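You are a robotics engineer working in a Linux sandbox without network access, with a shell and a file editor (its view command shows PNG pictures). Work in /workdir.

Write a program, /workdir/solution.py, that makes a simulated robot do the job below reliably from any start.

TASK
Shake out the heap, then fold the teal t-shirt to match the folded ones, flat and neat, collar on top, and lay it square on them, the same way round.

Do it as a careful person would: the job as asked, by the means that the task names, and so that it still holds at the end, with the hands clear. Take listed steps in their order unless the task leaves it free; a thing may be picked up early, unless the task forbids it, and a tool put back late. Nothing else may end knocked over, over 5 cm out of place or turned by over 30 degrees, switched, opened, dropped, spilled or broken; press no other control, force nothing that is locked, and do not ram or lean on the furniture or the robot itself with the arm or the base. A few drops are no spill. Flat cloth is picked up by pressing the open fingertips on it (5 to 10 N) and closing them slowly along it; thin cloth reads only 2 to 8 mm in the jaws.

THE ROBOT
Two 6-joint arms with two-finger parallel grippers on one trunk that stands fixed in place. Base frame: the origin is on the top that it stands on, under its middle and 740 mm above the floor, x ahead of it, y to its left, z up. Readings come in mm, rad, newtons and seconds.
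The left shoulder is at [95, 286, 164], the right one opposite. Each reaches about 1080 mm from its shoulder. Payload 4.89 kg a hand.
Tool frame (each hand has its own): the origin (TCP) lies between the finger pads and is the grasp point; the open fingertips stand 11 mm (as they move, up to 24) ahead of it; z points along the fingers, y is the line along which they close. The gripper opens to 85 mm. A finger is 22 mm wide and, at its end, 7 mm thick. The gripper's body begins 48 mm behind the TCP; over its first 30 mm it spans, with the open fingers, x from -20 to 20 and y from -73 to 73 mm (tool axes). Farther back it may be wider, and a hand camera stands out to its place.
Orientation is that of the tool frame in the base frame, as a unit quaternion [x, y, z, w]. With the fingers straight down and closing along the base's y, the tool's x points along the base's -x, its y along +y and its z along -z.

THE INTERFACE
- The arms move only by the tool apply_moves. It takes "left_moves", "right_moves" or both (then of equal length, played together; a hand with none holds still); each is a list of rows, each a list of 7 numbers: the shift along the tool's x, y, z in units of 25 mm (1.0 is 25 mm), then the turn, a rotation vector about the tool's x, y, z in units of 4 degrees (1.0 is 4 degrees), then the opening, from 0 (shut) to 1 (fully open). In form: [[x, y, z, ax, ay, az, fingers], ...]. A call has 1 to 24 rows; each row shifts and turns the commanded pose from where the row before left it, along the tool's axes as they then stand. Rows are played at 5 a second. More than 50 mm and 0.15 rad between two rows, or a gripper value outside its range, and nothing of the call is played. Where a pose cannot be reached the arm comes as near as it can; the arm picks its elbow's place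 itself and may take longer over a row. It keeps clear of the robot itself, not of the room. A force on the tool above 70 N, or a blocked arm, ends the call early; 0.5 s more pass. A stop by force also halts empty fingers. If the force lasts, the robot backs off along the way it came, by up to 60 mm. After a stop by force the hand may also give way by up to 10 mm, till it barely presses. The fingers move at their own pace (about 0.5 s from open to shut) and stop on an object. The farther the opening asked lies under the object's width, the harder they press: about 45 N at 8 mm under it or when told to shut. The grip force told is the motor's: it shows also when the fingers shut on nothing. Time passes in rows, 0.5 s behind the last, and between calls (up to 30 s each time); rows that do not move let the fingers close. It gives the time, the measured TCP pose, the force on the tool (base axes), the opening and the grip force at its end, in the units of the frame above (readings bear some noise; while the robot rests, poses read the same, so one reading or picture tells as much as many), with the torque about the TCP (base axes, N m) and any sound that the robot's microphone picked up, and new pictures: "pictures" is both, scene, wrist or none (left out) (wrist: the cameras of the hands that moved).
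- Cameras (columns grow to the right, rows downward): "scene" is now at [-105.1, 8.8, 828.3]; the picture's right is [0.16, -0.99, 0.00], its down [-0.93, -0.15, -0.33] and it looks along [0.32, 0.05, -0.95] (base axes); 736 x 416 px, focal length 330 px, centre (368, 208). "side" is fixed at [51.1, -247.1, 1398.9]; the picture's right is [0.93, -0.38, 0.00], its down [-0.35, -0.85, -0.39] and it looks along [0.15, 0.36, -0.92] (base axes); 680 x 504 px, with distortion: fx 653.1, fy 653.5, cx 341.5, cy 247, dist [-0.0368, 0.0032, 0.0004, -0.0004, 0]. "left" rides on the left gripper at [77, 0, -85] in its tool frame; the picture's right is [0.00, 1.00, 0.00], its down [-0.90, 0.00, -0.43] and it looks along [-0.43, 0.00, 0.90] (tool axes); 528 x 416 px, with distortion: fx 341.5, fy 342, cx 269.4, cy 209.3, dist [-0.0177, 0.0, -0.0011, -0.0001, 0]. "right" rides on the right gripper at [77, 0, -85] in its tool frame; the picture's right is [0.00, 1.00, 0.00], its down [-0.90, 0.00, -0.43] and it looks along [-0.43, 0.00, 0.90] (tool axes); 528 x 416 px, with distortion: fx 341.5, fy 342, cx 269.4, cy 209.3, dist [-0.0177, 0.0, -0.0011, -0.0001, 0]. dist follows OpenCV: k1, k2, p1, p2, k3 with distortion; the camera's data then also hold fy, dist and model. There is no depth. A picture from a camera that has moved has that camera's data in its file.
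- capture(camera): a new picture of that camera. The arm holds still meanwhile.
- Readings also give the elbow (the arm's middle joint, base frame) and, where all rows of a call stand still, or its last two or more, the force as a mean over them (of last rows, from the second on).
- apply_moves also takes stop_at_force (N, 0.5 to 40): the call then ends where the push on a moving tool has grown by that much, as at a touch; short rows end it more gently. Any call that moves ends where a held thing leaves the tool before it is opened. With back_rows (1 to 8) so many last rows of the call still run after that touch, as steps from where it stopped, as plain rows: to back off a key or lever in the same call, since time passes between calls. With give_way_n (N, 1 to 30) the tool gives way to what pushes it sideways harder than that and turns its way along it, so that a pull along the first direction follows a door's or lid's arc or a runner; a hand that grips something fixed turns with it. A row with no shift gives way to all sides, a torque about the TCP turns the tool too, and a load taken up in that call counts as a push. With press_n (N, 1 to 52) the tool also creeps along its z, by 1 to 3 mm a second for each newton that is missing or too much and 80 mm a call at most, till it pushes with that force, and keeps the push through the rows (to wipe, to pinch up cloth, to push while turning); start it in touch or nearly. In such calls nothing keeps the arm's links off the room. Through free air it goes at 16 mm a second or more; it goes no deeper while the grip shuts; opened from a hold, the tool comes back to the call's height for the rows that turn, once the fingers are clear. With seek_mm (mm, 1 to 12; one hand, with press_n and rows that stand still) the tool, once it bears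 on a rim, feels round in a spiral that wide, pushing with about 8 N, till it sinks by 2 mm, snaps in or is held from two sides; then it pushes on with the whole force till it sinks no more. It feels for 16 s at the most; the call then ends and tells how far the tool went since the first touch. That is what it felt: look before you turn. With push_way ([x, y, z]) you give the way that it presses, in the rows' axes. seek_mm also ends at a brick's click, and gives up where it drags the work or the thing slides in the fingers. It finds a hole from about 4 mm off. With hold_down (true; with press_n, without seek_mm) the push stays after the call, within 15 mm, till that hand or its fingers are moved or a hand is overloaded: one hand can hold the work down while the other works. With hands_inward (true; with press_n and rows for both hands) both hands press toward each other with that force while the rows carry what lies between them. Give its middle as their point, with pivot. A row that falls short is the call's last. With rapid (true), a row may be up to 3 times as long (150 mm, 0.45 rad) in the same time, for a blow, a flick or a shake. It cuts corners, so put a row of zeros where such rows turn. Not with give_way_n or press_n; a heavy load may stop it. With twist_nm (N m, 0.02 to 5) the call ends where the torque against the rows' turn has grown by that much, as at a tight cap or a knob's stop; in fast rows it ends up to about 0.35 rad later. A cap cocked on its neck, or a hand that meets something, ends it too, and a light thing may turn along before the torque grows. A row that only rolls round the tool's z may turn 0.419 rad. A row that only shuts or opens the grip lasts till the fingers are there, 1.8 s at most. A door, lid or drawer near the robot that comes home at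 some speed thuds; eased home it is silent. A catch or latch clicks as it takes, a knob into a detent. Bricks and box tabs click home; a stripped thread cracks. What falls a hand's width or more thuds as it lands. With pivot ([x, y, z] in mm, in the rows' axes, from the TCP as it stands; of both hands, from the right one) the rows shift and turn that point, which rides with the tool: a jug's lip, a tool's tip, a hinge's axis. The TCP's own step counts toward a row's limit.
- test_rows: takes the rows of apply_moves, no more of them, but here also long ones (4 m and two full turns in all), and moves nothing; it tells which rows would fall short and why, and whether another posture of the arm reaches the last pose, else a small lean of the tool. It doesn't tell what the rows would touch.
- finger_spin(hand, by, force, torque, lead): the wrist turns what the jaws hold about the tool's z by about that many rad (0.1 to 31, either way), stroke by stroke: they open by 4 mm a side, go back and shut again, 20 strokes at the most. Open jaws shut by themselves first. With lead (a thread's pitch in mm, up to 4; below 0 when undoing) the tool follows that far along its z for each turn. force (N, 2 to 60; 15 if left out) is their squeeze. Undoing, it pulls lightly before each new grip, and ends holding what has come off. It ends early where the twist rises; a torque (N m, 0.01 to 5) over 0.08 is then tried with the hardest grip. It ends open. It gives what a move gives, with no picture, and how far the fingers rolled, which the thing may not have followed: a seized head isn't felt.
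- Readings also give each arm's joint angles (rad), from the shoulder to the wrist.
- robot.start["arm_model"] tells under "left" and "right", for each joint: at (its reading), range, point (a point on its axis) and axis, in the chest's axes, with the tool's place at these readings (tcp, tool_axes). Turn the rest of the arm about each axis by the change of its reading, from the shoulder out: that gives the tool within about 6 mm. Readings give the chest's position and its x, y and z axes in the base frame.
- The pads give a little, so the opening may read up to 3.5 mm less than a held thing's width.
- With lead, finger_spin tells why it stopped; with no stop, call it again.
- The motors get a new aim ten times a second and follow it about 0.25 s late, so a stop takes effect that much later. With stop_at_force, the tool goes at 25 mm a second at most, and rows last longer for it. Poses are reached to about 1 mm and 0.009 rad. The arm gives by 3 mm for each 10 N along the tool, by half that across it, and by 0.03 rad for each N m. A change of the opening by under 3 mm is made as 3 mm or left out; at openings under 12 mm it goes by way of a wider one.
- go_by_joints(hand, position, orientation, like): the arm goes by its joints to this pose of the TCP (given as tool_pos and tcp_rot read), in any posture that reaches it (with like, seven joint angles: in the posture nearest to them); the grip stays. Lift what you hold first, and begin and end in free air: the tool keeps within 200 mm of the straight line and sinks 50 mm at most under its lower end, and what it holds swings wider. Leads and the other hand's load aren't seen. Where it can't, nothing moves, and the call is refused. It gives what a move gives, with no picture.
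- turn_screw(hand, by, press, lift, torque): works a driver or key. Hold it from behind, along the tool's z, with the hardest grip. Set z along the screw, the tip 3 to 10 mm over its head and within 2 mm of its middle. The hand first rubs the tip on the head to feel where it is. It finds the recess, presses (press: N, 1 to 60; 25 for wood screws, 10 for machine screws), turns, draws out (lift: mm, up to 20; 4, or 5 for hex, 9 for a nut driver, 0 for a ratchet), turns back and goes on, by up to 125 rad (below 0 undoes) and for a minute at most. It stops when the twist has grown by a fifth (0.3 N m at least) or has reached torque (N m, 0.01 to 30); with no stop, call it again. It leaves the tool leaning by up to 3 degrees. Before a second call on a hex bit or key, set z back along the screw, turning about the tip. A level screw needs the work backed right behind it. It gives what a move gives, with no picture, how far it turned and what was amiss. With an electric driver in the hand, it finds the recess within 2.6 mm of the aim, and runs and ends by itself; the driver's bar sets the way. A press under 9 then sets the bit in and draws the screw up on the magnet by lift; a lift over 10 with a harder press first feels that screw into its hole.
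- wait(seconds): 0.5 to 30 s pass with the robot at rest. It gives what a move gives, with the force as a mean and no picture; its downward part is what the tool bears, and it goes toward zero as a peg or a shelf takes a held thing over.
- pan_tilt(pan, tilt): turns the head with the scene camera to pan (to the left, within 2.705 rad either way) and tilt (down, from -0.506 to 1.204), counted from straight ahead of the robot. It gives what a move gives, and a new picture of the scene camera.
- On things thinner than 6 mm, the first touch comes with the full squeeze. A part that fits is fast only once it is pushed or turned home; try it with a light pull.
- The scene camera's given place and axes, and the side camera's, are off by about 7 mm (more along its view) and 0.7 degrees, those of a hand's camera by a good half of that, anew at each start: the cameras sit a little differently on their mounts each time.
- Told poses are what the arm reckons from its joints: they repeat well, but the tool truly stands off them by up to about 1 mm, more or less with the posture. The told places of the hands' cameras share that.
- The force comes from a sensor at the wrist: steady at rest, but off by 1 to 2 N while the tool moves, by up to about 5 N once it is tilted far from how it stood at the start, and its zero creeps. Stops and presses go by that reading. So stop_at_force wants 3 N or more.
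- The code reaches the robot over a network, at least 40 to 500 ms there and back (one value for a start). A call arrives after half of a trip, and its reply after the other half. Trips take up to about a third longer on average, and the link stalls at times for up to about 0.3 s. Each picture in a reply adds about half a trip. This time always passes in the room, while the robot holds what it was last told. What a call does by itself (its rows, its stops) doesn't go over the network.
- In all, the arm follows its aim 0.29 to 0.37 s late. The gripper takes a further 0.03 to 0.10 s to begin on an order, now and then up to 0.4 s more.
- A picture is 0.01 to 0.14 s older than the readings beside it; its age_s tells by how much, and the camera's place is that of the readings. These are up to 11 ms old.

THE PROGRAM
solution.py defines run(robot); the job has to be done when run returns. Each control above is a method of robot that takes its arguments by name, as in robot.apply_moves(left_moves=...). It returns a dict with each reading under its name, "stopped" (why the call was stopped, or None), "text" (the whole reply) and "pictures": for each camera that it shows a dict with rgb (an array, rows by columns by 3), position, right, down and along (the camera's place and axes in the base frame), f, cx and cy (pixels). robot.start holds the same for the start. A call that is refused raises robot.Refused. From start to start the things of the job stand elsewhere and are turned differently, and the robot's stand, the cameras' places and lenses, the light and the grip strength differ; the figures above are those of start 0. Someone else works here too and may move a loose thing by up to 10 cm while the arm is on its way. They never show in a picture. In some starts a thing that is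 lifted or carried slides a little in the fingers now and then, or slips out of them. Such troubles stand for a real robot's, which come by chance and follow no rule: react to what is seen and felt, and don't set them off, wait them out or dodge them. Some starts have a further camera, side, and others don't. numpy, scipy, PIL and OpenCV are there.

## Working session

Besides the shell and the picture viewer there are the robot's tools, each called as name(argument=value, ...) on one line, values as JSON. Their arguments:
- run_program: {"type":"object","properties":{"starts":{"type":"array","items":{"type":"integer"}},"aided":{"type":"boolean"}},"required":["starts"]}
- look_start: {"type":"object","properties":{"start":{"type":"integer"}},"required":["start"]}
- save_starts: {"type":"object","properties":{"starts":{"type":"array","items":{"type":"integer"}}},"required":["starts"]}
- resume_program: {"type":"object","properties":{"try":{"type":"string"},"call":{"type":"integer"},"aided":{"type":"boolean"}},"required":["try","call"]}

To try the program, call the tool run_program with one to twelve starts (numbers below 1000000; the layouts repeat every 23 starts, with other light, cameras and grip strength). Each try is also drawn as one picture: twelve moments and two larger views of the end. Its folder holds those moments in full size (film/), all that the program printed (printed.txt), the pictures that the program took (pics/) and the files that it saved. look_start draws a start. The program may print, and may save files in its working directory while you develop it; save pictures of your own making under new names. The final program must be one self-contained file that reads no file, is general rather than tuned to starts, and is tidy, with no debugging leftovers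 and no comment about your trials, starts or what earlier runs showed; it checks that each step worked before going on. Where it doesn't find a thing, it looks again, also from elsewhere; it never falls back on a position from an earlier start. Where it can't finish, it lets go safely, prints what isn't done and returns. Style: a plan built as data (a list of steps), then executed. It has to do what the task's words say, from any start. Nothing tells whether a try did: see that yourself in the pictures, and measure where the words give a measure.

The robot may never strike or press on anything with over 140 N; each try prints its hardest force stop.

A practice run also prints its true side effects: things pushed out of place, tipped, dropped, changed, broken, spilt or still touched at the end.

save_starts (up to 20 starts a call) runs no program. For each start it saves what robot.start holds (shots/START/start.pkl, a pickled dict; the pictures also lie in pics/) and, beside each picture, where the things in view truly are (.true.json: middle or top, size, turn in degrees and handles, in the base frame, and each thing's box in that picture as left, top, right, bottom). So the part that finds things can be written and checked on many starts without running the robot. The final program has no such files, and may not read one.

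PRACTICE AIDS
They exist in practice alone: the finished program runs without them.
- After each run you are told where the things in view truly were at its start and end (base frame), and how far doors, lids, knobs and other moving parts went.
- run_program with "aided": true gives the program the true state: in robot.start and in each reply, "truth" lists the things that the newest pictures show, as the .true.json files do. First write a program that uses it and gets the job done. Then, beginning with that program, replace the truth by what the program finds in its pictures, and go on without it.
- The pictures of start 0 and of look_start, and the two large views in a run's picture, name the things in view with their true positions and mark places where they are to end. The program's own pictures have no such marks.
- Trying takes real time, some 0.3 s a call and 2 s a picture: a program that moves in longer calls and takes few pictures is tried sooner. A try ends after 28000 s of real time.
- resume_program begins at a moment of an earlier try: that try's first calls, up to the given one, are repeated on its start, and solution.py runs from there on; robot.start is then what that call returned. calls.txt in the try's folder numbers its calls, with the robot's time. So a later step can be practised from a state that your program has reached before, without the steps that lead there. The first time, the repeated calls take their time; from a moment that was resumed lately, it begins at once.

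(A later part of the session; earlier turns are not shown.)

```bash
cd /workdir; cat src/a_kin.py src/b_move.py
```

```text
import collections
import contextlib
import itertools

import cv2
import numpy as np
from scipy import ndimage, optimize
from scipy.spatial.transform import Rotation

# ---------------------------------------------------------------- geometry

HANDS = ("left", "right")
OTHER = {"left": "right", "right": "left"}
SIDE = {"left": 1.0, "right": -1.0}
UP = np.array([0.0, 0.0, 1.0])


def unit(v):
    v = np.asarray(v, float)
    return v / np.maximum(np.linalg.norm(v, axis=-1, keepdims=True), 1e-9)


def norm(v):
    return np.linalg.norm(v, axis=-1)


def heading(angle):
    return np.array([np.cos(angle), np.sin(angle)])


def bearing(v):
    return float(np.arctan2(v[1], v[0]))


def perp(v):
    return np.array([-v[1], v[0]])


def wrap(angle):
    return (angle + np.pi) % (2 * np.pi) - np.pi


def at(xy, z):
    return np.array([xy[0], xy[1], z], float)


def spin(vector):
    return Rotation.from_rotvec(vector).as_matrix()


def fingers_down(yaw, lean=0.0, toward=0.0):
    """Tool axes with the camera on the side opposite to yaw, the fingers leaning toward a bearing."""
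    upright = spin(UP * yaw) @ np.diag([-1.0, 1.0, -1.0])
    return spin(lean * np.array([np.sin(toward), -np.cos(toward), 0.0])) @ upright


# ---------------------------------------------------------------- the arms' model

UPPER_ARM, FOREARM, WRIST_OFFSET, WRIST_LINK, TOOL_LENGTH = 425.0, 392.0, 134.0, 100.0, 242.0
SHOULDER = {hand: np.array([60.0, 420.0 * SIDE[hand], 164.0]) for hand in HANDS}
JOINT_LOW = np.array([-2.82, -1.52, 0.035, -1.01, -2.82, -2.91])
JOINT_HIGH = np.array([2.82, 1.81, 2.83, 4.62, 2.82, 2.91])
LINK_RADII = np.array([68, 62, 52, 62, 45, 46, 46, 46, 36, 24, 33], float)
WARY_RADII = LINK_RADII + 8 + 30 * np.isin(np.arange(11), (1, 2))
MAST = (np.array([[0, 0, 0], [40, 0, 165], [0, 0, 170], [-130, -30, 830]], float),
        np.array([[0, 0, 160], [-70, 0, 165], [-120, 0, 780], [-130, 30, 830]], float),
        np.array([42, 36, 24, 65], float))


def arm_plane(hand, yaw):
    zero = np.zeros_like(yaw)
    ahead = np.stack([np.cos(yaw), np.sin(yaw), zero], -1)
    return ahead, SIDE[hand] * np.stack([np.sin(yaw), -np.cos(yaw), zero], -1)


def forward(hand, q):
    """Tool places, tool axes and link capsules for rows of six joint angles."""
    q = np.atleast_2d(q)
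    ahead, inward = arm_plane(hand, -SIDE[hand] * q[:, 0])

    def tilted(angle):
        return np.sin(angle)[:, None] * ahead + np.cos(angle)[:, None] * UP

    base = SHOULDER[hand] + 0 * ahead
    elbow = base + UPPER_ARM * tilted(q[:, 1])
    wrist1 = elbow + FOREARM * tilted(q[:, 1] + q[:, 2])
    pitch = q[:, 1] + q[:, 2] - q[:, 3]
    link = tilted(pitch + np.pi / 2)
    wrist2 = wrist1 + WRIST_OFFSET * inward
    wrist3 = wrist2 + WRIST_LINK * link
    z = -np.sin(q[:, 4:5]) * tilted(pitch) + np.cos(q[:, 4:5]) * inward
    roll = -SIDE[hand] * q[:, 5:6]
    x = -np.cos(roll) * link - np.sin(roll) * np.cross(z, link)
    y = np.cross(z, x)
    tcp = wrist3 + TOOL_LENGTH * z
    ends = [(base * [1, 1, 0], base + 30 * UP), (base, base + 150 * inward),
            (base + 138 * inward, elbow + 138 * inward), (elbow + 153 * inward, elbow + 7 * inward),
            (elbow + 7 * inward, wrist1 + 7 * inward), (wrist1 - 10 * inward, wrist2),
            (wrist2 - 15 * link, wrist3), (wrist3 - 15 * z, tcp - 115 * z),
            (tcp - 45 * y - 58 * z, tcp + 45 * y - 58 * z), (tcp + 30 * x - 120 * z, tcp + 78 * x - 90 * z),
            (tcp - 50 * z, tcp + 8 * z)]
    links = (np.stack([a for a, _ in ends], 1), np.stack([b for _, b in ends], 1), LINK_RADII)
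    return tcp, np.stack([x, y, z], -1), links


def inverse(hand, places, axes):
    """Joint angles (elbow up, wrist unflipped) for tool poses; NaN where out of reach."""
    places, axes = np.reshape(places, (-1, 3)), np.reshape(axes, (-1, 3, 3))
    side, z = SIDE[hand], axes[:, :, 2]
    w = places - TOOL_LENGTH * z - SHOULDER[hand]
    with np.errstate(invalid="ignore"):
        yaw = np.arctan2(w[:, 1], w[:, 0]) + side * np.arcsin(WRIST_OFFSET / norm(w[:, :2]))
        ahead, inward = arm_plane(hand, yaw)
        swing = np.arccos(np.clip((z * inward).sum(1), -1, 1))
        pitch = np.arctan2(-(z * ahead).sum(1), -z[:, 2])
        link = np.cos(pitch)[:, None] * ahead - np.sin(pitch)[:, None] * UP
        out = (w * ahead).sum(1) - WRIST_LINK * np.cos(pitch)
        high = w[:, 2] + WRIST_LINK * np.sin(pitch)
        elbow = np.arccos((out ** 2 + high ** 2 - UPPER_ARM ** 2 - FOREARM ** 2) / (2 * UPPER_ARM * FOREARM))
        lift = np.arctan2(out, high) - np.arctan2(FOREARM * np.sin(elbow), UPPER_ARM + FOREARM * np.cos(elbow))
        x = axes[:, :, 0]
        roll = np.arctan2(-(x * np.cross(z, link)).sum(1), -(x * link).sum(1))
    return np.stack([-side * yaw, lift, elbow, lift + elbow - pitch, swing, -side * roll], 1)


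def links_at(hand, q):
    return forward(hand, np.nan_to_num(q))[2]


def part(links, index):
    return links[0][..., index, :], links[1][..., index, :], links[2][index]


def gap(first, second):
    """Least distance between two sets of capsules, for each row of poses."""
    p, d1 = first[0][..., :, None, :], (first[1] - first[0])[..., :, None, :]
    q, d2 = second[0][..., None, :, :], (second[1] - second[0])[..., None, :, :]
    r = p - q

    def dot(u, v):
        return np.einsum("...i,...i->...", u, v)

    a, e, b, c, f = dot(d1, d1) + 1e-6, dot(d2, d2) + 1e-6, dot(d1, d2), dot(d1, r), dot(d2, r)
    s = np.clip((b * f - c * e) / np.maximum(a * e - b * b, 1e-6), 0, 1)
    t = np.clip((b * s + f) / e, 0, 1)
    s = np.clip((b * t - c) / a, 0, 1)
    apart = norm(r + s[..., None] * d1 - t[..., None] * d2) - first[2][:, None] - second[2][None, :]
    return apart.min((-1, -2))


def own_room(hand, q):
    """Room (mm) that an arm has to the mast, itself, the table and its joints' ends; below 0 it has none."""
    q = np.atleast_2d(q)
    valid = np.isfinite(q).all(1)
    q = np.where(valid[:, None], q, 0.0)
    links = links_at(hand, q)
    lowest = np.minimum(links[0][:, 3:10, 2], links[1][:, 3:10, 2]) - LINK_RADII[3:10]
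    joints = np.minimum(q - JOINT_LOW, JOINT_HIGH - q).min(1)
    wrist_out = ((links[1][:, 6] - SHOULDER[hand]) * arm_plane(hand, -SIDE[hand] * q[:, 0])[0]).sum(1)
    room = np.min([gap(part(links, slice(2, 11)), MAST) - 6,
                   gap(part(links, slice(5, 11)), part(links, slice(0, 3))) - 14,
                   gap(part(links, slice(8, 11)), part(links, slice(4, 5))),
                   lowest[:, :4].min(1) - 50, lowest[:, 4:].min(1) + 30, wrist_out - 60,
                   400 * (joints - 0.04), 300 * (q[:, 2] - 0.25), 200 * (np.sin(q[:, 4]) - 0.25)], 0)
    return np.where(valid, room, -1e3)


def room_between(first, second):
    """Room (mm) between the links of the two arms, less the margin that the robot keeps."""
    return gap((*first[:2], WARY_RADII), (*second[:2], WARY_RADII))


# ---------------------------------------------------------------- moving

ROW_MM, ROW_RAD, ROWS_A_CALL = 48.0, 0.145, 24
LEAST_ROOM = 8.0


class Trouble(Exception):
    """A step did not work out; the plan goes on from what is seen then."""


def blend(start, end, shares):
    """Poses on the straight way between two poses."""
    turn = Rotation.from_matrix(start[1].T @ end[1]).as_rotvec()
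    shares = np.asarray(shares, float)[:, None]
    return start[0] + shares * (end[0] - start[0]), start[1] @ spin(shares * turn)


def steps_of(track):
    places, axes = track
    turns = Rotation.from_matrix(np.swapaxes(axes[:-1], 1, 2) @ axes[1:]).as_rotvec()
    return np.einsum("nji,nj->ni", axes[:-1], np.diff(places, axis=0)), turns


def through(poses, samples=12):
    """A finely sampled track through poses, straight from each to the next."""
    shares = np.arange(1, samples + 1) / samples
    legs = [blend(a, b, shares) for a, b in zip(poses, poses[1:])]
    return (np.concatenate([[poses[0][0]]] + [leg[0] for leg in legs]),
            np.concatenate([[poses[0][1]]] + [leg[1] for leg in legs]))


def paced(tracks, row_mm, row_rad):
    """The tracks cut into rows that take each hand no faster than asked."""
    effort = 1e-6
    for track in tracks.values():
        shifts, turns = steps_of(track)
        effort = np.maximum(effort, np.maximum(norm(shifts) / row_mm, norm(turns) / row_rad))
    time = np.concatenate([[0], np.cumsum(effort)])
    marks = np.interp(np.linspace(0, time[-1], int(np.ceil(time[-1])) + 1), time, np.arange(len(time)))
    index = np.minimum(marks.astype(int), len(time) - 2)
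    share = (marks - index)[:, None]
    result = {}
    for hand, (places, axes) in tracks.items():
        turns = steps_of((places, axes))[1][index]
        result[hand] = (places[index] + share * (places[index + 1] - places[index]), axes[index] @ spin(share * turns))
    return result


class Arms:
    """Both arms: readings, checked moves and pictures."""

    def __init__(self, robot):
        self.robot, self.now = robot, robot.start
        self.opening = {hand: 0.0 if self.width(hand) < 20 else min(1.0, self.width(hand) / 85) for hand in HANDS}
        self.dice = np.random.default_rng(0)
        self.keep_off = None

    def place(self, hand):
        return np.array(self.now[hand + "_tool_pos"], float)

    def axes(self, hand):
        return Rotation.from_quat(self.now[hand + "_tcp_rot"]).as_matrix()

    def pose(self, hand):
        return self.place(hand), self.axes(hand)

    def joints(self, hand):
        return np.delete(np.array(self.now[hand + "_joint angles"], float), 2)

    def width(self, hand):
        return self.now[hand + "_width"]

    def force(self, hand):
        return np.array(self.now[hand + "_ft_force"], float)

    def call(self, control, **arguments):
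        try:
            self.now = {**self.now, **getattr(self.robot, control)(**arguments)}
        except self.robot.Refused as refusal:
            raise Trouble(f"{control} was refused: {refusal}")
        return self.now

    def picture(self, camera):
        return self.call("capture", camera=camera)["pictures"][camera]

    def room(self, joint_tracks):
        """Least room along joint tracks; an arm without one stands still."""
        q = {hand: np.atleast_2d(joint_tracks.get(hand, self.joints(hand))) for hand in HANDS}
        room = room_between(*(links_at(hand, q[hand]) for hand in HANDS))
        for hand, track in joint_tracks.items():
            room = np.minimum(room, own_room(hand, track))
            if len(q[hand]) > 1 and not np.abs(np.diff(q[hand], axis=0)).max() < 2.0:
                return -1e3
        if len(room) > 2 and room[0] > -100:
            room = room + max(0.0, 2 * LEAST_ROOM - room[0]) * np.linspace(1, 0, len(room))
        return float(room.min())

    def track_room(self, tracks):
        return self.room({hand: inverse(hand, *track) for hand, track in tracks.items()})

    def play(self, tracks, opening=None, speed=240.0, rest=0, **options):
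        """Plays tracks that begin at the hands' present poses, at a speed in mm a second."""
        pace = speed / 5
        self.opening.update(opening or {})
        if pace > ROW_MM:
            options["rapid"] = True
        for _ in range(7):
            tracks, rows = paced(tracks, pace, ROW_RAD * max(1.0, pace / ROW_MM)), {}
            for hand, track in tracks.items():
                shifts, turns = steps_of(track)
                steps = np.vstack([np.hstack([shifts / 25, np.degrees(turns) / 4]), np.zeros((rest, 6))])[:ROWS_A_CALL]
                rows[hand] = np.hstack([steps, np.full((len(steps), 1), self.opening[hand])])
            stopped = self.send(rows, **options)
            if stopped and "stop_at_force" not in options:
                raise Trouble(stopped)
            misses = np.max([norm(places - self.place(hand)) + 50 * norm(axes - self.axes(hand)).max(1)
                             for hand, (places, axes) in tracks.items()], 0)
            if stopped or misses[-1] < (6 if len(misses) > ROWS_A_CALL + 1 else 15):
                return
            reached = int(np.argmin(misses))
            if reached == 0 or misses[reached] > 45:
                break
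            onward = min(reached + (1 if reached == ROWS_A_CALL else 2), len(misses) - 1)
            tracks = self.lines({hand: list(zip(*track))[onward:] for hand, track in tracks.items()})
        raise Trouble("an arm fell short")

    def send(self, rows, **options):
        self.call("apply_moves", **{hand + "_moves": np.asarray(rows[hand], float).tolist() for hand in rows}, **options)
        self.opening.update({hand: float(rows[hand][-1][6]) for hand in rows})
        return self.now["stopped"]

    def lines(self, ways):
        return {hand: through([self.pose(hand)] + list(poses)) for hand, poses in ways.items()}

    def go(self, ways, **options):
        """Takes each hand straight through its list of poses."""
        tracks = self.lines(ways)
        if self.track_room(tracks) < -8:
            raise Trouble("no room for the arms on this way")
        self.play(tracks, **options)

    def shift(self, offsets, **options):
        self.go({hand: [(self.place(hand) + offset, self.axes(hand))] for hand, offset in offsets.items()}, **options)

    def grip(self, openings, rows=1, **options):
        return self.send({hand: [[0] * 6 + [opening]] * rows for hand, opening in openings.items()}, **options)

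    def free_way(self, goals, floor, keep_off=None):
        """Joint tracks to the goal poses, with the tools above a floor and clear of the capsules keep_off."""
        ends = {hand: (self.joints(hand), inverse(hand, *goal)[0]) for hand, goal in goals.items()}
        if not all(np.isfinite(end).all() for _, end in ends.values()):
            raise Trouble("a pose is out of reach")
        share = np.linspace(0, 1, 25)[:, None]
        best = (-1e9, None)
        for attempt in range(160):
            tracks, room = {}, 1e3
            for hand, (start, end) in ends.items():
                reach = min(attempt, 60) / 60 * np.array([0.7, 0.5, 0.6, 0.6, 0.5, 0.0])
                timing = share ** np.exp(self.dice.normal() * min(attempt, 20) / 40)
                tracks[hand] = start + timing * (end - start) + np.sin(np.pi * share) * self.dice.normal(size=6) * reach
                places, _, links = forward(hand, tracks[hand])
                limit = np.minimum(floor, np.minimum(places[0, 2] + norm(places[:, :2] - places[0, :2]),
                                                     places[-1, 2] + norm(places[:, :2] - places[-1, :2])))
                room = min(room, (places[:, 2] - limit).min() + 32)
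                if keep_off is not None:
                    off = gap(part(links, slice(3, 11)), keep_off)
                    room = min(room, off.min() + max(0.0, 25 - min(off[0], off[-1])))
            if room > best[0]:
                room = min(room, self.room(tracks))
            if room > best[0]:
                best = (room, tracks)
            if best[0] > 20 - attempt / 5 and best[0] > 0:
                return best[1]
        raise Trouble("no free way for the arms")

    def travel(self, goals, floor=120.0, keep_off=None, speed=500.0, **options):
        """Takes the hands to poses by a free way in joint space."""
        tracks = {}
        for hand, q in self.free_way(goals, floor, keep_off or self.keep_off).items():
            places, axes, _ = forward(hand, q)
            places[0], axes[0] = self.pose(hand)
            tracks[hand] = (places, axes)
        self.play(tracks, speed=speed, **options)
```

```bash
cd /workdir; cat dev/dbg.py dev/mock.py dev/tail.py; cat src/g_site.py
```

```text
import time as _time, pickle as _pickle, os as _os, re as _re, sys as _sys
_T0 = _time.time(); _LOG = open("log.txt", "w"); _N = [0]
START = int(_re.findall(r"start(\d+)", _os.getcwd() + "start11")[0])
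def log(*a):
    _print(*[np.round(x, 1).tolist() if isinstance(x, np.ndarray) else round(x, 2) if isinstance(x, float) else x for x in a], file=_LOG, flush=True)
_print = print
def print(*a): log("!!", *a); _print(*a)
_call = Arms.call
def _fr(f): return None if f is None else (*f.origin.tolist(), f.angle)
def _logged(self, control, **arguments):
    r = _call(self, control, **arguments); _N[0] += 1
    f = _sys._getframe(1); names = []
    while f and f.f_code.co_name != "run":
        if f.f_code.co_name not in ("send", "play", "<module>", "picture", "<dictcomp>", "<listcomp>", "<lambda>", "go", "view", "wrapped"): names.append(f.f_code.co_name)
        f = f.f_back
    s = f"#{_N[0]} t={r['clock']:.1f} real={_time.time()-_T0:.0f} cpu={_time.process_time():.0f} {arguments.get('camera','')} {'<'.join(names)}"
    if control != "capture":
        for h in HANDS:
            if h + "_moves" in arguments or control == "wait":
                s += f" | {h[0]} {np.round(self.tip(h)).astype(int).tolist()} F{r[h+'_ft_force']} w{r[h+'_width']}"
    if r["stopped"]: s += " STOP " + r["stopped"][:70]
    for l in r.get("text", "").splitlines():
        if "out of reach" in l: s += " SHORT " + l[:10] + l[l.find("(row"):]
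    if "SHORT" in s or (r["stopped"] and "stop_at_force" not in arguments): s += f" Q {self.joints('left').round(2).tolist()} {self.joints('right').round(2).tolist()}"
    log(s)
    for c, p in (r.get("pictures") or {}).items():
        site = getattr(self, "site", None)
        _pickle.dump(dict(p, names=names, frames={k: _fr(getattr(self, k, None)) for k in ("lane", "bed", "shirt", "trail")}, pile=site and _fr(site.pile),
                          state={k: v for k, v in r.items() if k not in ("pictures", "text")}), open(f"p{_N[0]:03d}_{c}.pkl", "wb"))
    t = truth(r)
    if t and r.get("pictures"): log("     truth", t["own_corners"], "neck", t["neck"], "open", t["lies_open"], "top", t["top_z"])
    return r
Arms.call = _logged
def truth(r, name="teal t-shirt"):
    T = r.get("truth") or []
    for t in (T if isinstance(T, list) else T["things"]):
        if t["name"] == name: return t

def _watch(owner, name, show):
    inner = owner[name] if isinstance(owner, dict) else getattr(owner, name)
    def wrapped(*a, **k):
        r = inner(*a, **k); log("    ", name, show(r, *a)); return r
    owner.__setitem__(name, wrapped) if isinstance(owner, dict) else setattr(owner, name, wrapped)
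_watch(globals(), "find_neck", lambda r, line, e=None: f"{line[r[0]].round()} misfit {r[1]:.1f} expected {e is not None and e.round()} area {cv2.contourArea(line.astype(np.float32))/1e3:.0f}")
_watch(globals(), "choose_bed", lambda r, site: r and (r.origin, round(np.degrees(r.angle))))
_watch(globals(), "choose_trail", lambda r, *a: r and (r.origin, round(np.degrees(r.angle))))
_watch(globals(), "choose_lane", lambda r, site: r and (r.origin, round(np.degrees(r.angle))))
_watch(globals(), "plan_lift", lambda r, site, take, *a: (take.grips.round().tolist(), r and (r[0] and list(r[0]), True)))
_watch(globals(), "find_hem", lambda r, line, f: f"{line[r[1]].round()} misfit {r[0]:.1f} half {r[2]}")
_watch(globals(), "fit_box", lambda r, *a: f"{r[0].origin.round()} {np.degrees(r[0].angle):.0f} size {(2*r[1]).round()} out {r[2].max():.0f} in {r[2].min():.0f}")
_watch(globals(), "measure_pile", lambda r, *a: r and (r.origin.round().tolist(), round(np.degrees(r.angle), 1)))
_watch(Job, "flatness", lambda r, *a: np.round(r, 3).tolist())
_watch(Job, "neatness", lambda r, *a: np.round(r, 2).tolist())
_watch(Job, "hang", lambda r, *a: round(r))
"""Stand-in for the robot with painted pictures: checks control flow and that calls are well formed."""
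import os, runpy, time
exec(open('/workdir/dev/lib.py').read())
def texture(f):
    v=load(f); m=max(blobs(solid(v)),key=lambda b:area(b&(norm(GRID-[380,-60])<200))); return v.rgb,m
class Mock:
    class Refused(Exception): pass
    def __init__(s, n):
        s.start=pickle.load(open(f'/workdir/shots/{n}/start.pkl','rb')); s.st=dict(s.start); s.eyes=Eyes(s)
        v,table,s.pile=site_of(n); s.bg=np.where((table>0)[...,None],np.uint8([170,125,80]),np.uint8([130,125,125]))
        m=solid(v)&~filled(s.pile(CORNERS*(PILE_HALF+45)))&(table>0); s.cloth=[(blobs(m)[0],(50,125,125))]
        s.D=texture('/workdir/runs/012_start14/p025_right.pkl'); s.sides=set(); s.cam=dict(s.start['pictures']['scene']); s.cpu=time.process_time()
    def out(s,**k): return {**s.st,'pictures':{},'stopped':None,**k}
    def frames(s):
        f=sys._getframe(); d={}
        while f: d.setdefault(f.f_code.co_name,f.f_locals); f=f.f_back
        return d
    def released(s):
        d=s.frames(); job=d['run']['job']; T=(50,125,125)
        if 'lay_line' in d:
            F=job.trail; s.cloth=[(filled(F([[-235,0],[-100,50],[100,70],[235,0],[0,-60]]))&(job.site.posts>0),T)]
        elif 'spread_once' in d:
            F=Frame(job.lane([-35,0]),job.lane.angle); m=filled(F(EDGE*[1,1])); P=F.local(GRID); m&=(P[...,0]>-130)&(job.site.posts>0)
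            s.cloth=[(m,T)]+([(filled(F(GEM+[GEM_AT,0])),(120,70,170))] if int(os.environ.get('UP',1)) else [])
        elif 'lay_flat' in d: s.F=Frame(job.bed.origin+[4,-6],job.bed.angle+.03); s.sides=set(); s.cloth=[(filled(s.F(EDGE)),T)]
        elif 'fold_side' in d:
            s.sides.add(d['fold_side']['side']); E=EDGE.copy(); E[:,1]=np.clip(E[:,1],-107 if -1 in s.sides else -999,107 if 1 in s.sides else 999); s.cloth=[(filled(s.F(E)),T)]
        elif 'fold_half' in d: s.cloth=[(filled(s.F(CORNERS*[117,107]+[117,0])),T)]
        elif 'stack' in d: s.cloth=[]
    def apply_moves(s,**k):
        lim=3 if k.get('rapid') else 1; opened=False
        for h in HANDS:
            rows=k.get(h+'_moves')
            if not rows: continue
            assert len(rows)<=24
            p=np.array(s.st[h+'_tool_pos'],float); R=Rotation.from_quat(s.st[h+'_tcp_rot']).as_matrix()
            for r in rows:
                r=np.array(r); assert norm(r[:3])*25<=50*lim and np.radians(norm(r[3:6])*4)<=0.15*lim and 0<=r[6]<=1, r
                p=p+R@r[:3]*25*(0.45 if 'stop_at_force' in k else 1); R=R@spin(np.radians(r[3:6]*4)*(0.45 if 'stop_at_force' in k else 1))
            q=inverse(h,p,R)[0]; opened|=s.st[h+'_width']<10 and rows[-1][6]>0
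            s.st.update({h+'_tool_pos':p.tolist(),h+'_tcp_rot':Rotation.from_matrix(R).as_quat().tolist(),h+'_joint angles':np.insert(q,2,0).tolist(),h+'_width':max(4.5,85*rows[-1][6])})
            n=len(rows)
        s.st['clock']+=0.7+0.2*n
        if opened: s.released()
        return s.out(stopped='force' if 'stop_at_force' in k else None)
    def render(s,cam):
        d=s.frames()
        top=s.bg.copy()
        for m,c in s.cloth: top[m]=c[m] if np.ndim(c)==3 else c
        pile=np.zeros_like(top); pile[filled(s.pile(CORNERS*PILE_HALF))]=(50,125,125); pile[filled(s.pile(GEM*[-1,1]+[35,0]))]=(120,70,170)
        h,w=cam['rgb'].shape[:2]; u,v=np.meshgrid(np.arange(w),np.arange(h)); cam={**cam,'dist':[0.]*5,'fy':cam['f']}
        ray=np.asarray(cam['along'])+((u-cam['cx'])/cam['f'])[...,None]*cam['right']+((v-cam['cy'])/cam['f'])[...,None]*cam['down']
        def at_z(im,z):
            P=cam['position']+ray*((z-cam['position'][2])/np.minimum(ray[...,2],-1e-3))[...,None]; c=((P[...,:2]-CORNER)/CELL).astype(np.float32)
            return cv2.remap(im,c[...,1],c[...,0],cv2.INTER_NEAREST)
        a,b=at_z(top,4),at_z(pile,45); cam['rgb']=np.where(b.any(-1,keepdims=True),b,a); return cam
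    def capture(s,camera):
        m=s.eyes.mounts[camera]; p=np.array(s.st[camera+'_tool_pos']); R=Rotation.from_quat(s.st[camera+'_tcp_rot']).as_matrix()
        return s.out(pictures={camera:s.render({**m,'position':p+R@m['position'],**{k:R@m[k] for k in ('right','down','along')}})})
    def pan_tilt(s,pan,tilt):
        s.st['clock']+=1.4; a=np.array([np.cos(pan)*np.cos(tilt),np.sin(pan)*np.cos(tilt),-np.sin(tilt)]); r=np.array([np.sin(pan),-np.cos(pan),0])
        return s.out(pictures={'scene':s.render({**s.cam,'position':np.array(s.cam['position']),'along':a,'right':r,'down':np.cross(a,r)})})
    def wait(s,seconds): s.st['clock']+=seconds; return s.out()
if __name__=='__main__':
  for n in map(int,sys.argv[1:]):
    d=f'/tmp/mock/m_start{n}'; os.system(f'rm -rf {d}'); os.makedirs(d); os.chdir(d); t=time.process_time(); M=Mock(n)
    runpy.run_path('/workdir/solution.py')['run'](M)
    print('==',n,'clock %.0f cpu %.0f'%(M.st['clock'],time.process_time()-t),flush=True)

_run = run
def run(robot):
    try:
        _run(robot)
    except Exception:
        import traceback
        log(traceback.format_exc()); print("EXC", traceback.format_exc().strip().splitlines()[-1])


# ---------------------------------------------------------------- the table and the pile

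PILE_HALF, PILE_TOP = np.array([122.0, 107.0]), 50.0
BOARD_HALF = np.array([150.0, 128.0])
PRINT_AT, COLLAR_AT = 35.0, -105.0
CORNERS = np.array([[1, 1], [-1, 1], [-1, -1], [1, -1]], float)


def rim(half, step=40.0):
    return resampled(CORNERS[[0, 1, 2, 3, 0]] * half, step)[:-1]


def solid(view):
    """Cloth with its print, without specks."""
    return grown(grown(ndimage.binary_fill_holes(grown(view.teal | view.purple, 4)), -8), 4)


def find_table(view):
    """Signed distance to the edge of the wooden top that the robot stands on."""
    near = view.wood & (norm(GRID) < 330)
    if area(near) < 2e4:
        raise Trouble("the table is not seen")
    ratios = np.diff(np.log(cv2.GaussianBlur(view.rgb.astype(np.float32), (0, 0), 1.5) + 6), axis=-1)
    like = grown(grown(view.seen & (norm(ratios - np.median(ratios[near], axis=0)) < 0.13), -5), 5)
    top = max(blobs(like | grown(solid(view), 20)), key=lambda blob: area(blob & near))
    return depth_in(filled(cv2.boxPoints(cv2.minAreaRect(GRID[top & like].astype(np.float32)))))


def find_pile(view):
    """The frame of the pile, its first axis from the collar to the fold, or None."""
    cloth, best = solid(view), (0.7, None)
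    inside = np.vstack([rim(PILE_HALF - 18), rim(PILE_HALF / 2)])
    inner, outer = cloth + 0.6 * ~view.seen, (view.seen & ~cloth) + 0.6 * ~view.seen
    for mark in blobs(grown(grown(view.purple, 5), -5)):
        for angle in np.radians(np.arange(0, 360, 4)) if area(mark) > 1500 else ():
            frame = Frame(GRID[mark].mean(0) - PRINT_AT * heading(angle), angle)
            score = sample(inner, frame(inside)).mean() * sample(outer, frame(rim(PILE_HALF + 24))).mean()
            if score > best[0]:
                best = (score, frame)
    return best[1]


def hull(mask):
    return filled(cv2.convexHull(GRID[mask].astype(np.float32))[:, 0])


def measure_pile(view):
    """The pile's frame from a close view, or None."""
    rough = find_pile(view)
    if rough is None:
        return None
    cloth = blobs(solid(view) & filled(rough(CORNERS * (PILE_HALF + 20))))[0]
    frame, misses = fit_edge(depth_in(hull(cloth)), rim(PILE_HALF - 3, 8.0), rough)
    return frame if np.median(np.abs(misses)) < 8 else None


POSTS = np.array([[0, 0], [40, 0], SHOULDER["left"][:2], SHOULDER["right"][:2]])
POST_RADII = np.array([42.0, 30.0, 70.0, 70.0])


class Site:
    """The table with what stands on it, as distances from each of its points."""

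    def __init__(self, table, pile):
        self.table, self.pile = table, pile
        self.posts = (norm(GRID[:, :, None] - POSTS) - POST_RADII).min(-1)
        self.board = -depth_in(filled(pile(CORNERS * BOARD_HALF)))
        self.free = np.min([table, self.posts, self.board], 0)
        self.pile_box = np.array([at(corner, z) for corner in pile(CORNERS * (PILE_HALF + 9)) for z in (8, PILE_TOP)])
        rods = [[at(pile([end, across]), 15) for across in (-70, 0, 70)] for end in (-85, 85)]
        self.pile_rods = (np.array(rods[0]), np.array(rods[1]), np.full(3, 42.0))

    def bears(self, origin):
        """Whether the board could stand at another origin."""
        edge = Frame(origin, self.pile.angle)(rim(BOARD_HALF, 25))
        return sample(self.table, edge).min() > -25 and sample(self.posts, edge).min() > min(20, sample(self.posts, self.pile(rim(BOARD_HALF, 25))).min() - 8)

    def pinch_turns(self, point, yaw, turns=(0.0,)):
        """Those turns of a pinch with which both fingers come down on the free table."""
        return [turn for turn in turns if sample(self.free, point + np.outer([-25, 25], perp(heading(yaw + turn)))).min() > 8]

    def plan(self, ways, turns=None, hands=None, idle=PARKED):
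        return plan_ways(ways, turns, hands, self.pile_rods, idle)
```

```bash
cd /workdir; cat src/c_hold.py src/h_cloth.py src/e_shape.py
```

```text
# ---------------------------------------------------------------- ways of the fingertips
# A way is a list of stations. A station's lean is a level vector that points where the fingers point;
# its length is their angle from the plumb line. Its load is the capsules of hanging cloth that the arm
# should not brush. None in a way stands for the hand as it is.

Station = collections.namedtuple("Station", "tip yaw lean pinch load", defaults=((0.0, 0.0), False, None))
Choices = collections.namedtuple("Choices", "places axes starts ends offsets costs joints")

TIP_AHEAD, OPEN_TIP_AHEAD, HOVER = 22.0, 11.0, 40.0
ASIDE = {hand: (at((230, 770 * SIDE[hand]), 330), fingers_down(0.9 * SIDE[hand])) for hand in HANDS}
REST = {hand: (at((500, 470 * SIDE[hand]), 300), fingers_down(0.0)) for hand in HANDS}
DONE = {hand: (at((510, 190 * SIDE[hand]), 320), fingers_down(0.0)) for hand in HANDS}
PARKED = {hand: inverse(hand, *ASIDE[hand])[0] for hand in HANDS}
LEANS = [[0.0, 0.0]] + [size * heading(k * np.pi / 4) for size in (0.18, 0.36, 0.58, 0.8) for k in range(8)]
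FREEDOM = np.array([[*lean, twist] for twist in (0.0, 0.55, -0.55) for lean in LEANS])
FINGER_CORNERS = np.array([[x, side * y, z] for x in (-11, 11) for side in (-1, 1) for y, z in ((24, TIP_AHEAD), (64, -40))])
PINCH_LEANS = np.array([0.0, 0.15, -0.15, 0.3, -0.3, 0.45, -0.45, 0.6, -0.6, 0.72, -0.72])


def leaning(yaws, leans):
    """Tool axes for yaws and leans."""
    return spin(np.c_[leans[:, 1], -leans[:, 0], 0 * yaws]) @ spin(np.outer(yaws, UP)) @ fingers_down(0.0)


def yaw_of(axes):
    swing = np.cross(axes[:, 2], -UP)
    upright = spin(unit(swing) * np.arctan2(norm(swing), -axes[2, 2])) @ axes
    return bearing(-upright[:, 0])


def shortfall(room):
    return np.maximum(0, 28 - room) / 25 + 100 * (room < LEAST_ROOM)


def standing(hand, q):
    """The one choice of a hand that stays as it is."""
    places, axes, links = forward(hand, q)
    return Choices(places, axes, links[0], links[1], np.zeros((1, 3)), np.zeros(1), np.atleast_2d(q))


def choices(hand, station, keep_off, rival):
    """The poses near a station, best first.

    A pinch may lean only along the fingers' width, so that both touch. rival is the other hand's place."""
    tip, yaw, lean, pinch, load = station
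    offsets = np.outer(PINCH_LEANS, [*heading(yaw), 0]) if pinch else FREEDOM
    axes = leaning(yaw + offsets[:, 2], lean + offsets[:, :2])
    places = tip - TIP_AHEAD * axes[:, :, 2]
    lifts = np.maximum(0, 2 - places[:, 2] - (axes[:, 2] @ FINGER_CORNERS.T).min(1))
    places[:, 2] += lifts
    q = inverse(hand, places, axes)
    links, room = links_at(hand, q), own_room(hand, q)
    if pinch:
        room = np.minimum(room, own_room(hand, inverse(hand, places + HOVER * UP, axes)))
    if keep_off is not None:
        room = np.minimum(room, gap(part(links, slice(3, 10)), keep_off) + 15)
    costs = (1.0 if tip[2] < 90 else 0.4) * norm(offsets) + lifts / 30 + shortfall(room) + 100 * (norm(lean + offsets[:, :2]) > 1.02)
    if load is not None:
        costs += np.clip(32 - gap(part(links, slice(0, 5)), load), 0, 90) / 18 + abs(offsets[:, :2] @ heading(yaw)) + abs(offsets[:, 2])
    crowding = np.maximum(0, 260 - norm(links[1][:, 5:8, :2] - rival[:2]).min(1)) / 120
    order = np.argsort(costs + crowding)
    order = order[costs[order] < 100]
    return Choices(*(field[order] for field in (places, axes, links[0], links[1], offsets, costs, np.nan_to_num(q))))


def way_choices(hand, way, turn, other_way, keep_off, idle):
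    """The choices at each station of a way with its yaws turned, or None where one has none."""
    found, waiting = [], forward(OTHER[hand], idle[OTHER[hand]])[0][0]
    for station, other in zip(way, other_way):
        found.append(choices(hand, station._replace(yaw=station.yaw + turn), keep_off, other.tip if other else waiting)
                     if station else standing(hand, idle[hand]))
        if not len(found[-1].costs):
            return None
    return found


def best_poses(found, idle, kept):
    """The cheapest run through the first choices of one or both hands, as its cost and each hand's poses."""
    count = len(next(iter(found.values())))
    runs = [[Choices(*(field[:kept] for field in options)) for options in found.get(hand, [standing(hand, idle[hand])] * count)]
            for hand in HANDS]
    total, sources = 0.0, []
    for k, (left, right) in enumerate(zip(*runs)):
        if k:
            left_step, right_step = (0.5 * norm(run[k].offsets[:, None] - run[k - 1].offsets)
                                     + 100 * (norm(run[k].joints[:, None] - run[k - 1].joints) > 3) for run in runs)
            left_sums = left_step[:, :, None] + total
            right_sums = left_sums.min(1)[:, None] + right_step
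            sources.append((left_sums.argmin(1), right_sums.argmin(2)))
            total = right_sums.min(2)
        apart = room_between((left.starts[:, None], left.ends[:, None]), (right.starts, right.ends))
        total = total + left.costs[:, None] + right.costs + shortfall(apart) * (len(left.costs) * len(right.costs) > 1)
        if total.min() >= 100:
            return 100.0, None
    picks = [np.unravel_index(np.argmin(total), total.shape)]
    for left_source, right_source in reversed(sources):
        picks.insert(0, (left_source[picks[0][0], right_source[picks[0]]], right_source[picks[0]]))
    return float(total.min()), {hand: [(options.places[pick[k]], options.axes[pick[k]]) for options, pick in zip(runs[k], picks)]
                                for k, hand in enumerate(HANDS) if hand in found}


def passable(poses, idle):
    """Whether the arms have room all along the straight legs between their poses."""
    q = {hand: inverse(hand, *through(stops, 5))[1:] for hand, stops in poses.items()}
    return (all(own_room(hand, track).min() > 2 and np.abs(np.diff(track, axis=0)).max() < 2 for hand, track in q.items())
            and room_between(*(links_at(hand, q.get(hand, idle[hand])) for hand in HANDS)).min() > 2)


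def plan_ways(ways, turns=None, hands=None, keep_off=None, idle=PARKED):
    """Shares out one or two ways among the hands; returns the cost and each hand's poses (None where nothing fits).

    turns lists for each way the changes of its yaw that would do as well; idle holds the arms' joints as they stand."""
    trials = []
    for order in [hands] if hands else itertools.permutations(HANDS, len(ways)):
        options = []
        for k, (hand, way) in enumerate(zip(order, ways)):
            other_way = ways[1 - k] if len(ways) == 2 else [None] * len(way)
            options.append([])
            for turn, flip in itertools.product(turns[k] if turns else (0.0,), (0.0, np.pi) if way[0] and way[0].pinch else (0.0,)):
                found = way_choices(hand, way, turn + flip, other_way, keep_off, idle)
                if found:
                    options[-1].append((0.4 * abs(wrap(2 * turn)), sum(station.costs.min() for station in found), found))
            if not options[-1]:
                break
        for pair in itertools.product(*options):
            trials.append((sum(extra + least for extra, least, _ in pair), sum(extra for extra, _, _ in pair),
                           {hand: found for hand, (_, _, found) in zip(order, pair)}))
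    trials.sort(key=lambda trial: trial[0])
    best = (100.0, None)
    for kept, count in ((16, 20), (44, 6)):
        for least, extra, found in trials[:count]:
            if least < best[0] - 0.2:
                cost, poses = best_poses(found, idle, kept)
                if cost + extra < best[0] and passable(poses, idle):
                    best = (cost + extra, poses)
        if best[1]:
            break
    return best


def legs(poses, first=None, last=None):
    return {hand: stops[first:last] for hand, stops in poses.items()}


class Hands(Arms):
    """Moves told by where the fingertips go."""

    def tip(self, hand):
        return self.place(hand) + TIP_AHEAD * self.axes(hand)[:, 2]

    def yaw(self, hand):
        return yaw_of(self.axes(hand))

    def postures(self):
        return {hand: self.joints(hand) for hand in HANDS}

    def unwind(self):
        """Takes an arm that has slipped into another posture back into the one that all ways are planned for."""
        for hand in HANDS:
            for place, axes in (REST[hand], ASIDE[hand]):
                if not norm(inverse(hand, *self.pose(hand))[0] - self.joints(hand)) < 0.3:
                    with contextlib.suppress(Trouble):
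                        self.call("go_by_joints", hand=hand, position=place.tolist(), orientation=Rotation.from_matrix(axes).as_quat().tolist(),
                                  like=np.insert(inverse(hand, place, axes)[0], 2, 0.0).tolist())

    def onward(self, hands, ways, turns=(0.0,)):
        """Poses that take the hands from where they are along their ways, or None."""
        _, poses = plan_ways([[None, *way] for way in ways], [turns] * len(ways), hands, self.keep_off, self.postures())
        return poses and legs(poses, 1)


# ---------------------------------------------------------------- reading the shirt

# The print as (along, across) from the gem's middle, which lies GEM_AT up from the shirt's middle.
GEM = np.array([[37, 33], [6, 52], [-52, 0], [6, -52], [37, -33]], float)
LETTERS = np.stack(np.meshgrid([-72.0, -68.0, -64.0], np.arange(-68.0, 69.0, 4)), -1).reshape(-1, 2)
GEM_AT = 89.0


def find_print(view, cloth):
    """The shirt's frame as its print tells it, or None where no whole gem shows."""
    ink = grown(cloth, -3) & view.seen & ~view.teal
    gems = [blob for blob in blobs(grown(grown(ink, -8), 8)) if area(blob & view.purple) > 1500]
    if not gems or not 3500 < area(gems[0]) < 9000:
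        return None
    middle, depth, letters = GRID[gems[0]].mean(0), depth_in(gems[0]), ink & ~grown(gems[0], 4)
    edge = resampled(np.vstack([GEM, GEM[:1]]), 5)
    frames = [Frame(middle, angle) for angle in np.radians(np.arange(0, 360, 3))]
    best = min(frames, key=lambda frame: np.abs(sample(depth, frame(edge))).mean() - 8 * sample(letters, frame(LETTERS)).mean())
    return Frame(best([-GEM_AT, 0]), best.angle)


def bends(line, reach=14.0):
    """How sharply an outline turns at each of its points; corners that stand out count above 0."""
    step = int(reach / CELL)
    ahead, behind = (np.roll(line, -step, 0) - line) @ [1, 1j], (line - np.roll(line, step, 0)) @ [1, 1j]
    return np.angle(ahead / behind)


def stretches(line, arcs):
    """For each point of an outline, the points that far along it, as complex numbers about their middle."""
    around = (line @ [1, 1j])[(np.arange(len(line))[:, None] + (arcs / CELL).astype(int)) % len(line)]
    return around - around.mean(1, keepdims=True)


def laid_over(around, half, arcs):
    """How far each stretch of an outline lies off a symmetric piece of edge that is turned to fit it."""
    half = resampled(np.asarray(half, float), 1.0)[abs(arcs)]
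    model = half[:, 0] + 1j * np.sign(arcs) * half[:, 1]
    model -= model.mean()
    turn = around @ model.conj()
    return around * (turn / abs(turn)).conj()[:, None] - model


def find_neck(line, expected=None):
    """The index of the neck's middle on an outline, and how far (mm) the outline there is from a collar's and shoulders'."""
    arcs, misfit = np.arange(-126, 127, 6), np.inf
    around, weights = stretches(line, arcs), np.where(abs(arcs) < 80, 2.0, 1.0)
    weights = np.sqrt(weights / weights.sum())
    hinges = np.c_[arcs ** 0, arcs, np.maximum(0, arcs - 55), np.maximum(0, -arcs - 55)] * weights[:, None]
    for dip, width in itertools.product((0.7, 1.1), (0.9, 1.0, 1.1)):
        half = HALF_EDGE[:7] * [1, width]
        half[:2, 0] = half[2, 0] + dip * (half[:2, 0] - half[2, 0])
        off = laid_over(around, half, arcs).real
        detail = off * weights - (off * weights) @ hinges @ np.linalg.pinv(hinges)
        misfit = np.minimum(misfit, norm(detail) + 0.3 * np.sqrt((off ** 2).mean(1)))
    if expected is not None:
        misfit = misfit - 1.0 + np.maximum(0, norm(line - expected) - 30) / 15
    return int(np.argmin(misfit)), float(misfit.min())


def find_hem(line, facing):
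    """How far (mm) an outline is from a hem between two square corners, the index of its middle, and its half length.

    A hem that faces the given way is the likelier one."""
    found, likely = [], 3 * unit(np.roll(line, -50, 0) - np.roll(line, 50, 0)) @ perp(heading(facing))
    for half in (146, 154, 162, 170):
        arcs = np.arange(-half - 80, half + 81, 6)
        misfit = np.sqrt((abs(laid_over(stretches(line, arcs), [[0, 0], [0, half], [-90, half]], arcs)) ** 2).mean(1)) - likely
        found.append((float(misfit.min()), int(np.argmin(misfit)), half))
    return min(found)


def creases(view, mask):
    """The share of a mask's inside that lies in the shade of folds and wrinkles."""
    light = np.log(view.rgb[..., 1] + 6.0)
    shade = cv2.GaussianBlur(light, (0, 0), 6.0) - cv2.GaussianBlur(light, (0, 0), 1.2)
    inside = grown(mask & view.teal, -14)
    return area(inside & (shade > 0.09)) / max(area(inside), 1.0)


# ---------------------------------------------------------------- the shirt's shape

# Half of the flat shirt's edge as (along, across) in mm, from the back of the neck to the hem.
HALF_EDGE = np.array([[218, 0], [222, 30], [234, 52], [214, 100], [194, 147], [174, 190], [122, 262],
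                      [42, 213], [48, 173], [-100, 172], [-240, 171], [-240, 0]], float)
EDGE = np.vstack([HALF_EDGE, HALF_EDGE[-2:0:-1] * [1, -1]])


class Frame:
    """A place and a direction on the table; its points are (along, across)."""

    def __init__(self, origin, angle):
        self.origin, self.angle = np.asarray(origin, float)[:2], float(angle)
        self.axes = np.array([heading(angle), perp(heading(angle))])

    def __call__(self, points):
        return self.origin + np.asarray(points, float) @ self.axes

    def local(self, points):
        return (np.asarray(points, float)[..., :2] - self.origin) @ self.axes.T


def fit_edge(depth, model, frame, scale=8.0):
    """The frame near the given one that puts the model's points on a mask's edge, and their misses."""
    def misses(guess):
        return sample(depth, Frame(guess[:2], guess[2] / 200)(model))

    best = optimize.least_squares(misses, [*frame.origin, 200 * frame.angle], loss="cauchy", f_scale=scale,
                                  diff_step=None, x_scale=10.0, max_nfev=40)
    return Frame(best.x[:2], best.x[2] / 200), best.fun


def fit_box(line, frame):
    """The rectangle that an outline follows, as its frame and half sizes, and how far each point lies outside it."""
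    def misses(guess):
        return (abs(Frame(guess[:2], guess[2] / 200).local(line)) - guess[3:]).max(1)

    low, high = np.percentile(frame.local(line), [8, 92], axis=0)
    best = optimize.least_squares(misses, [*frame((low + high) / 2), 200 * frame.angle, *(high - low) / 2], loss="soft_l1", f_scale=4.0)
    return Frame(best.x[:2], best.x[2] / 200), best.x[3:], best.fun
```

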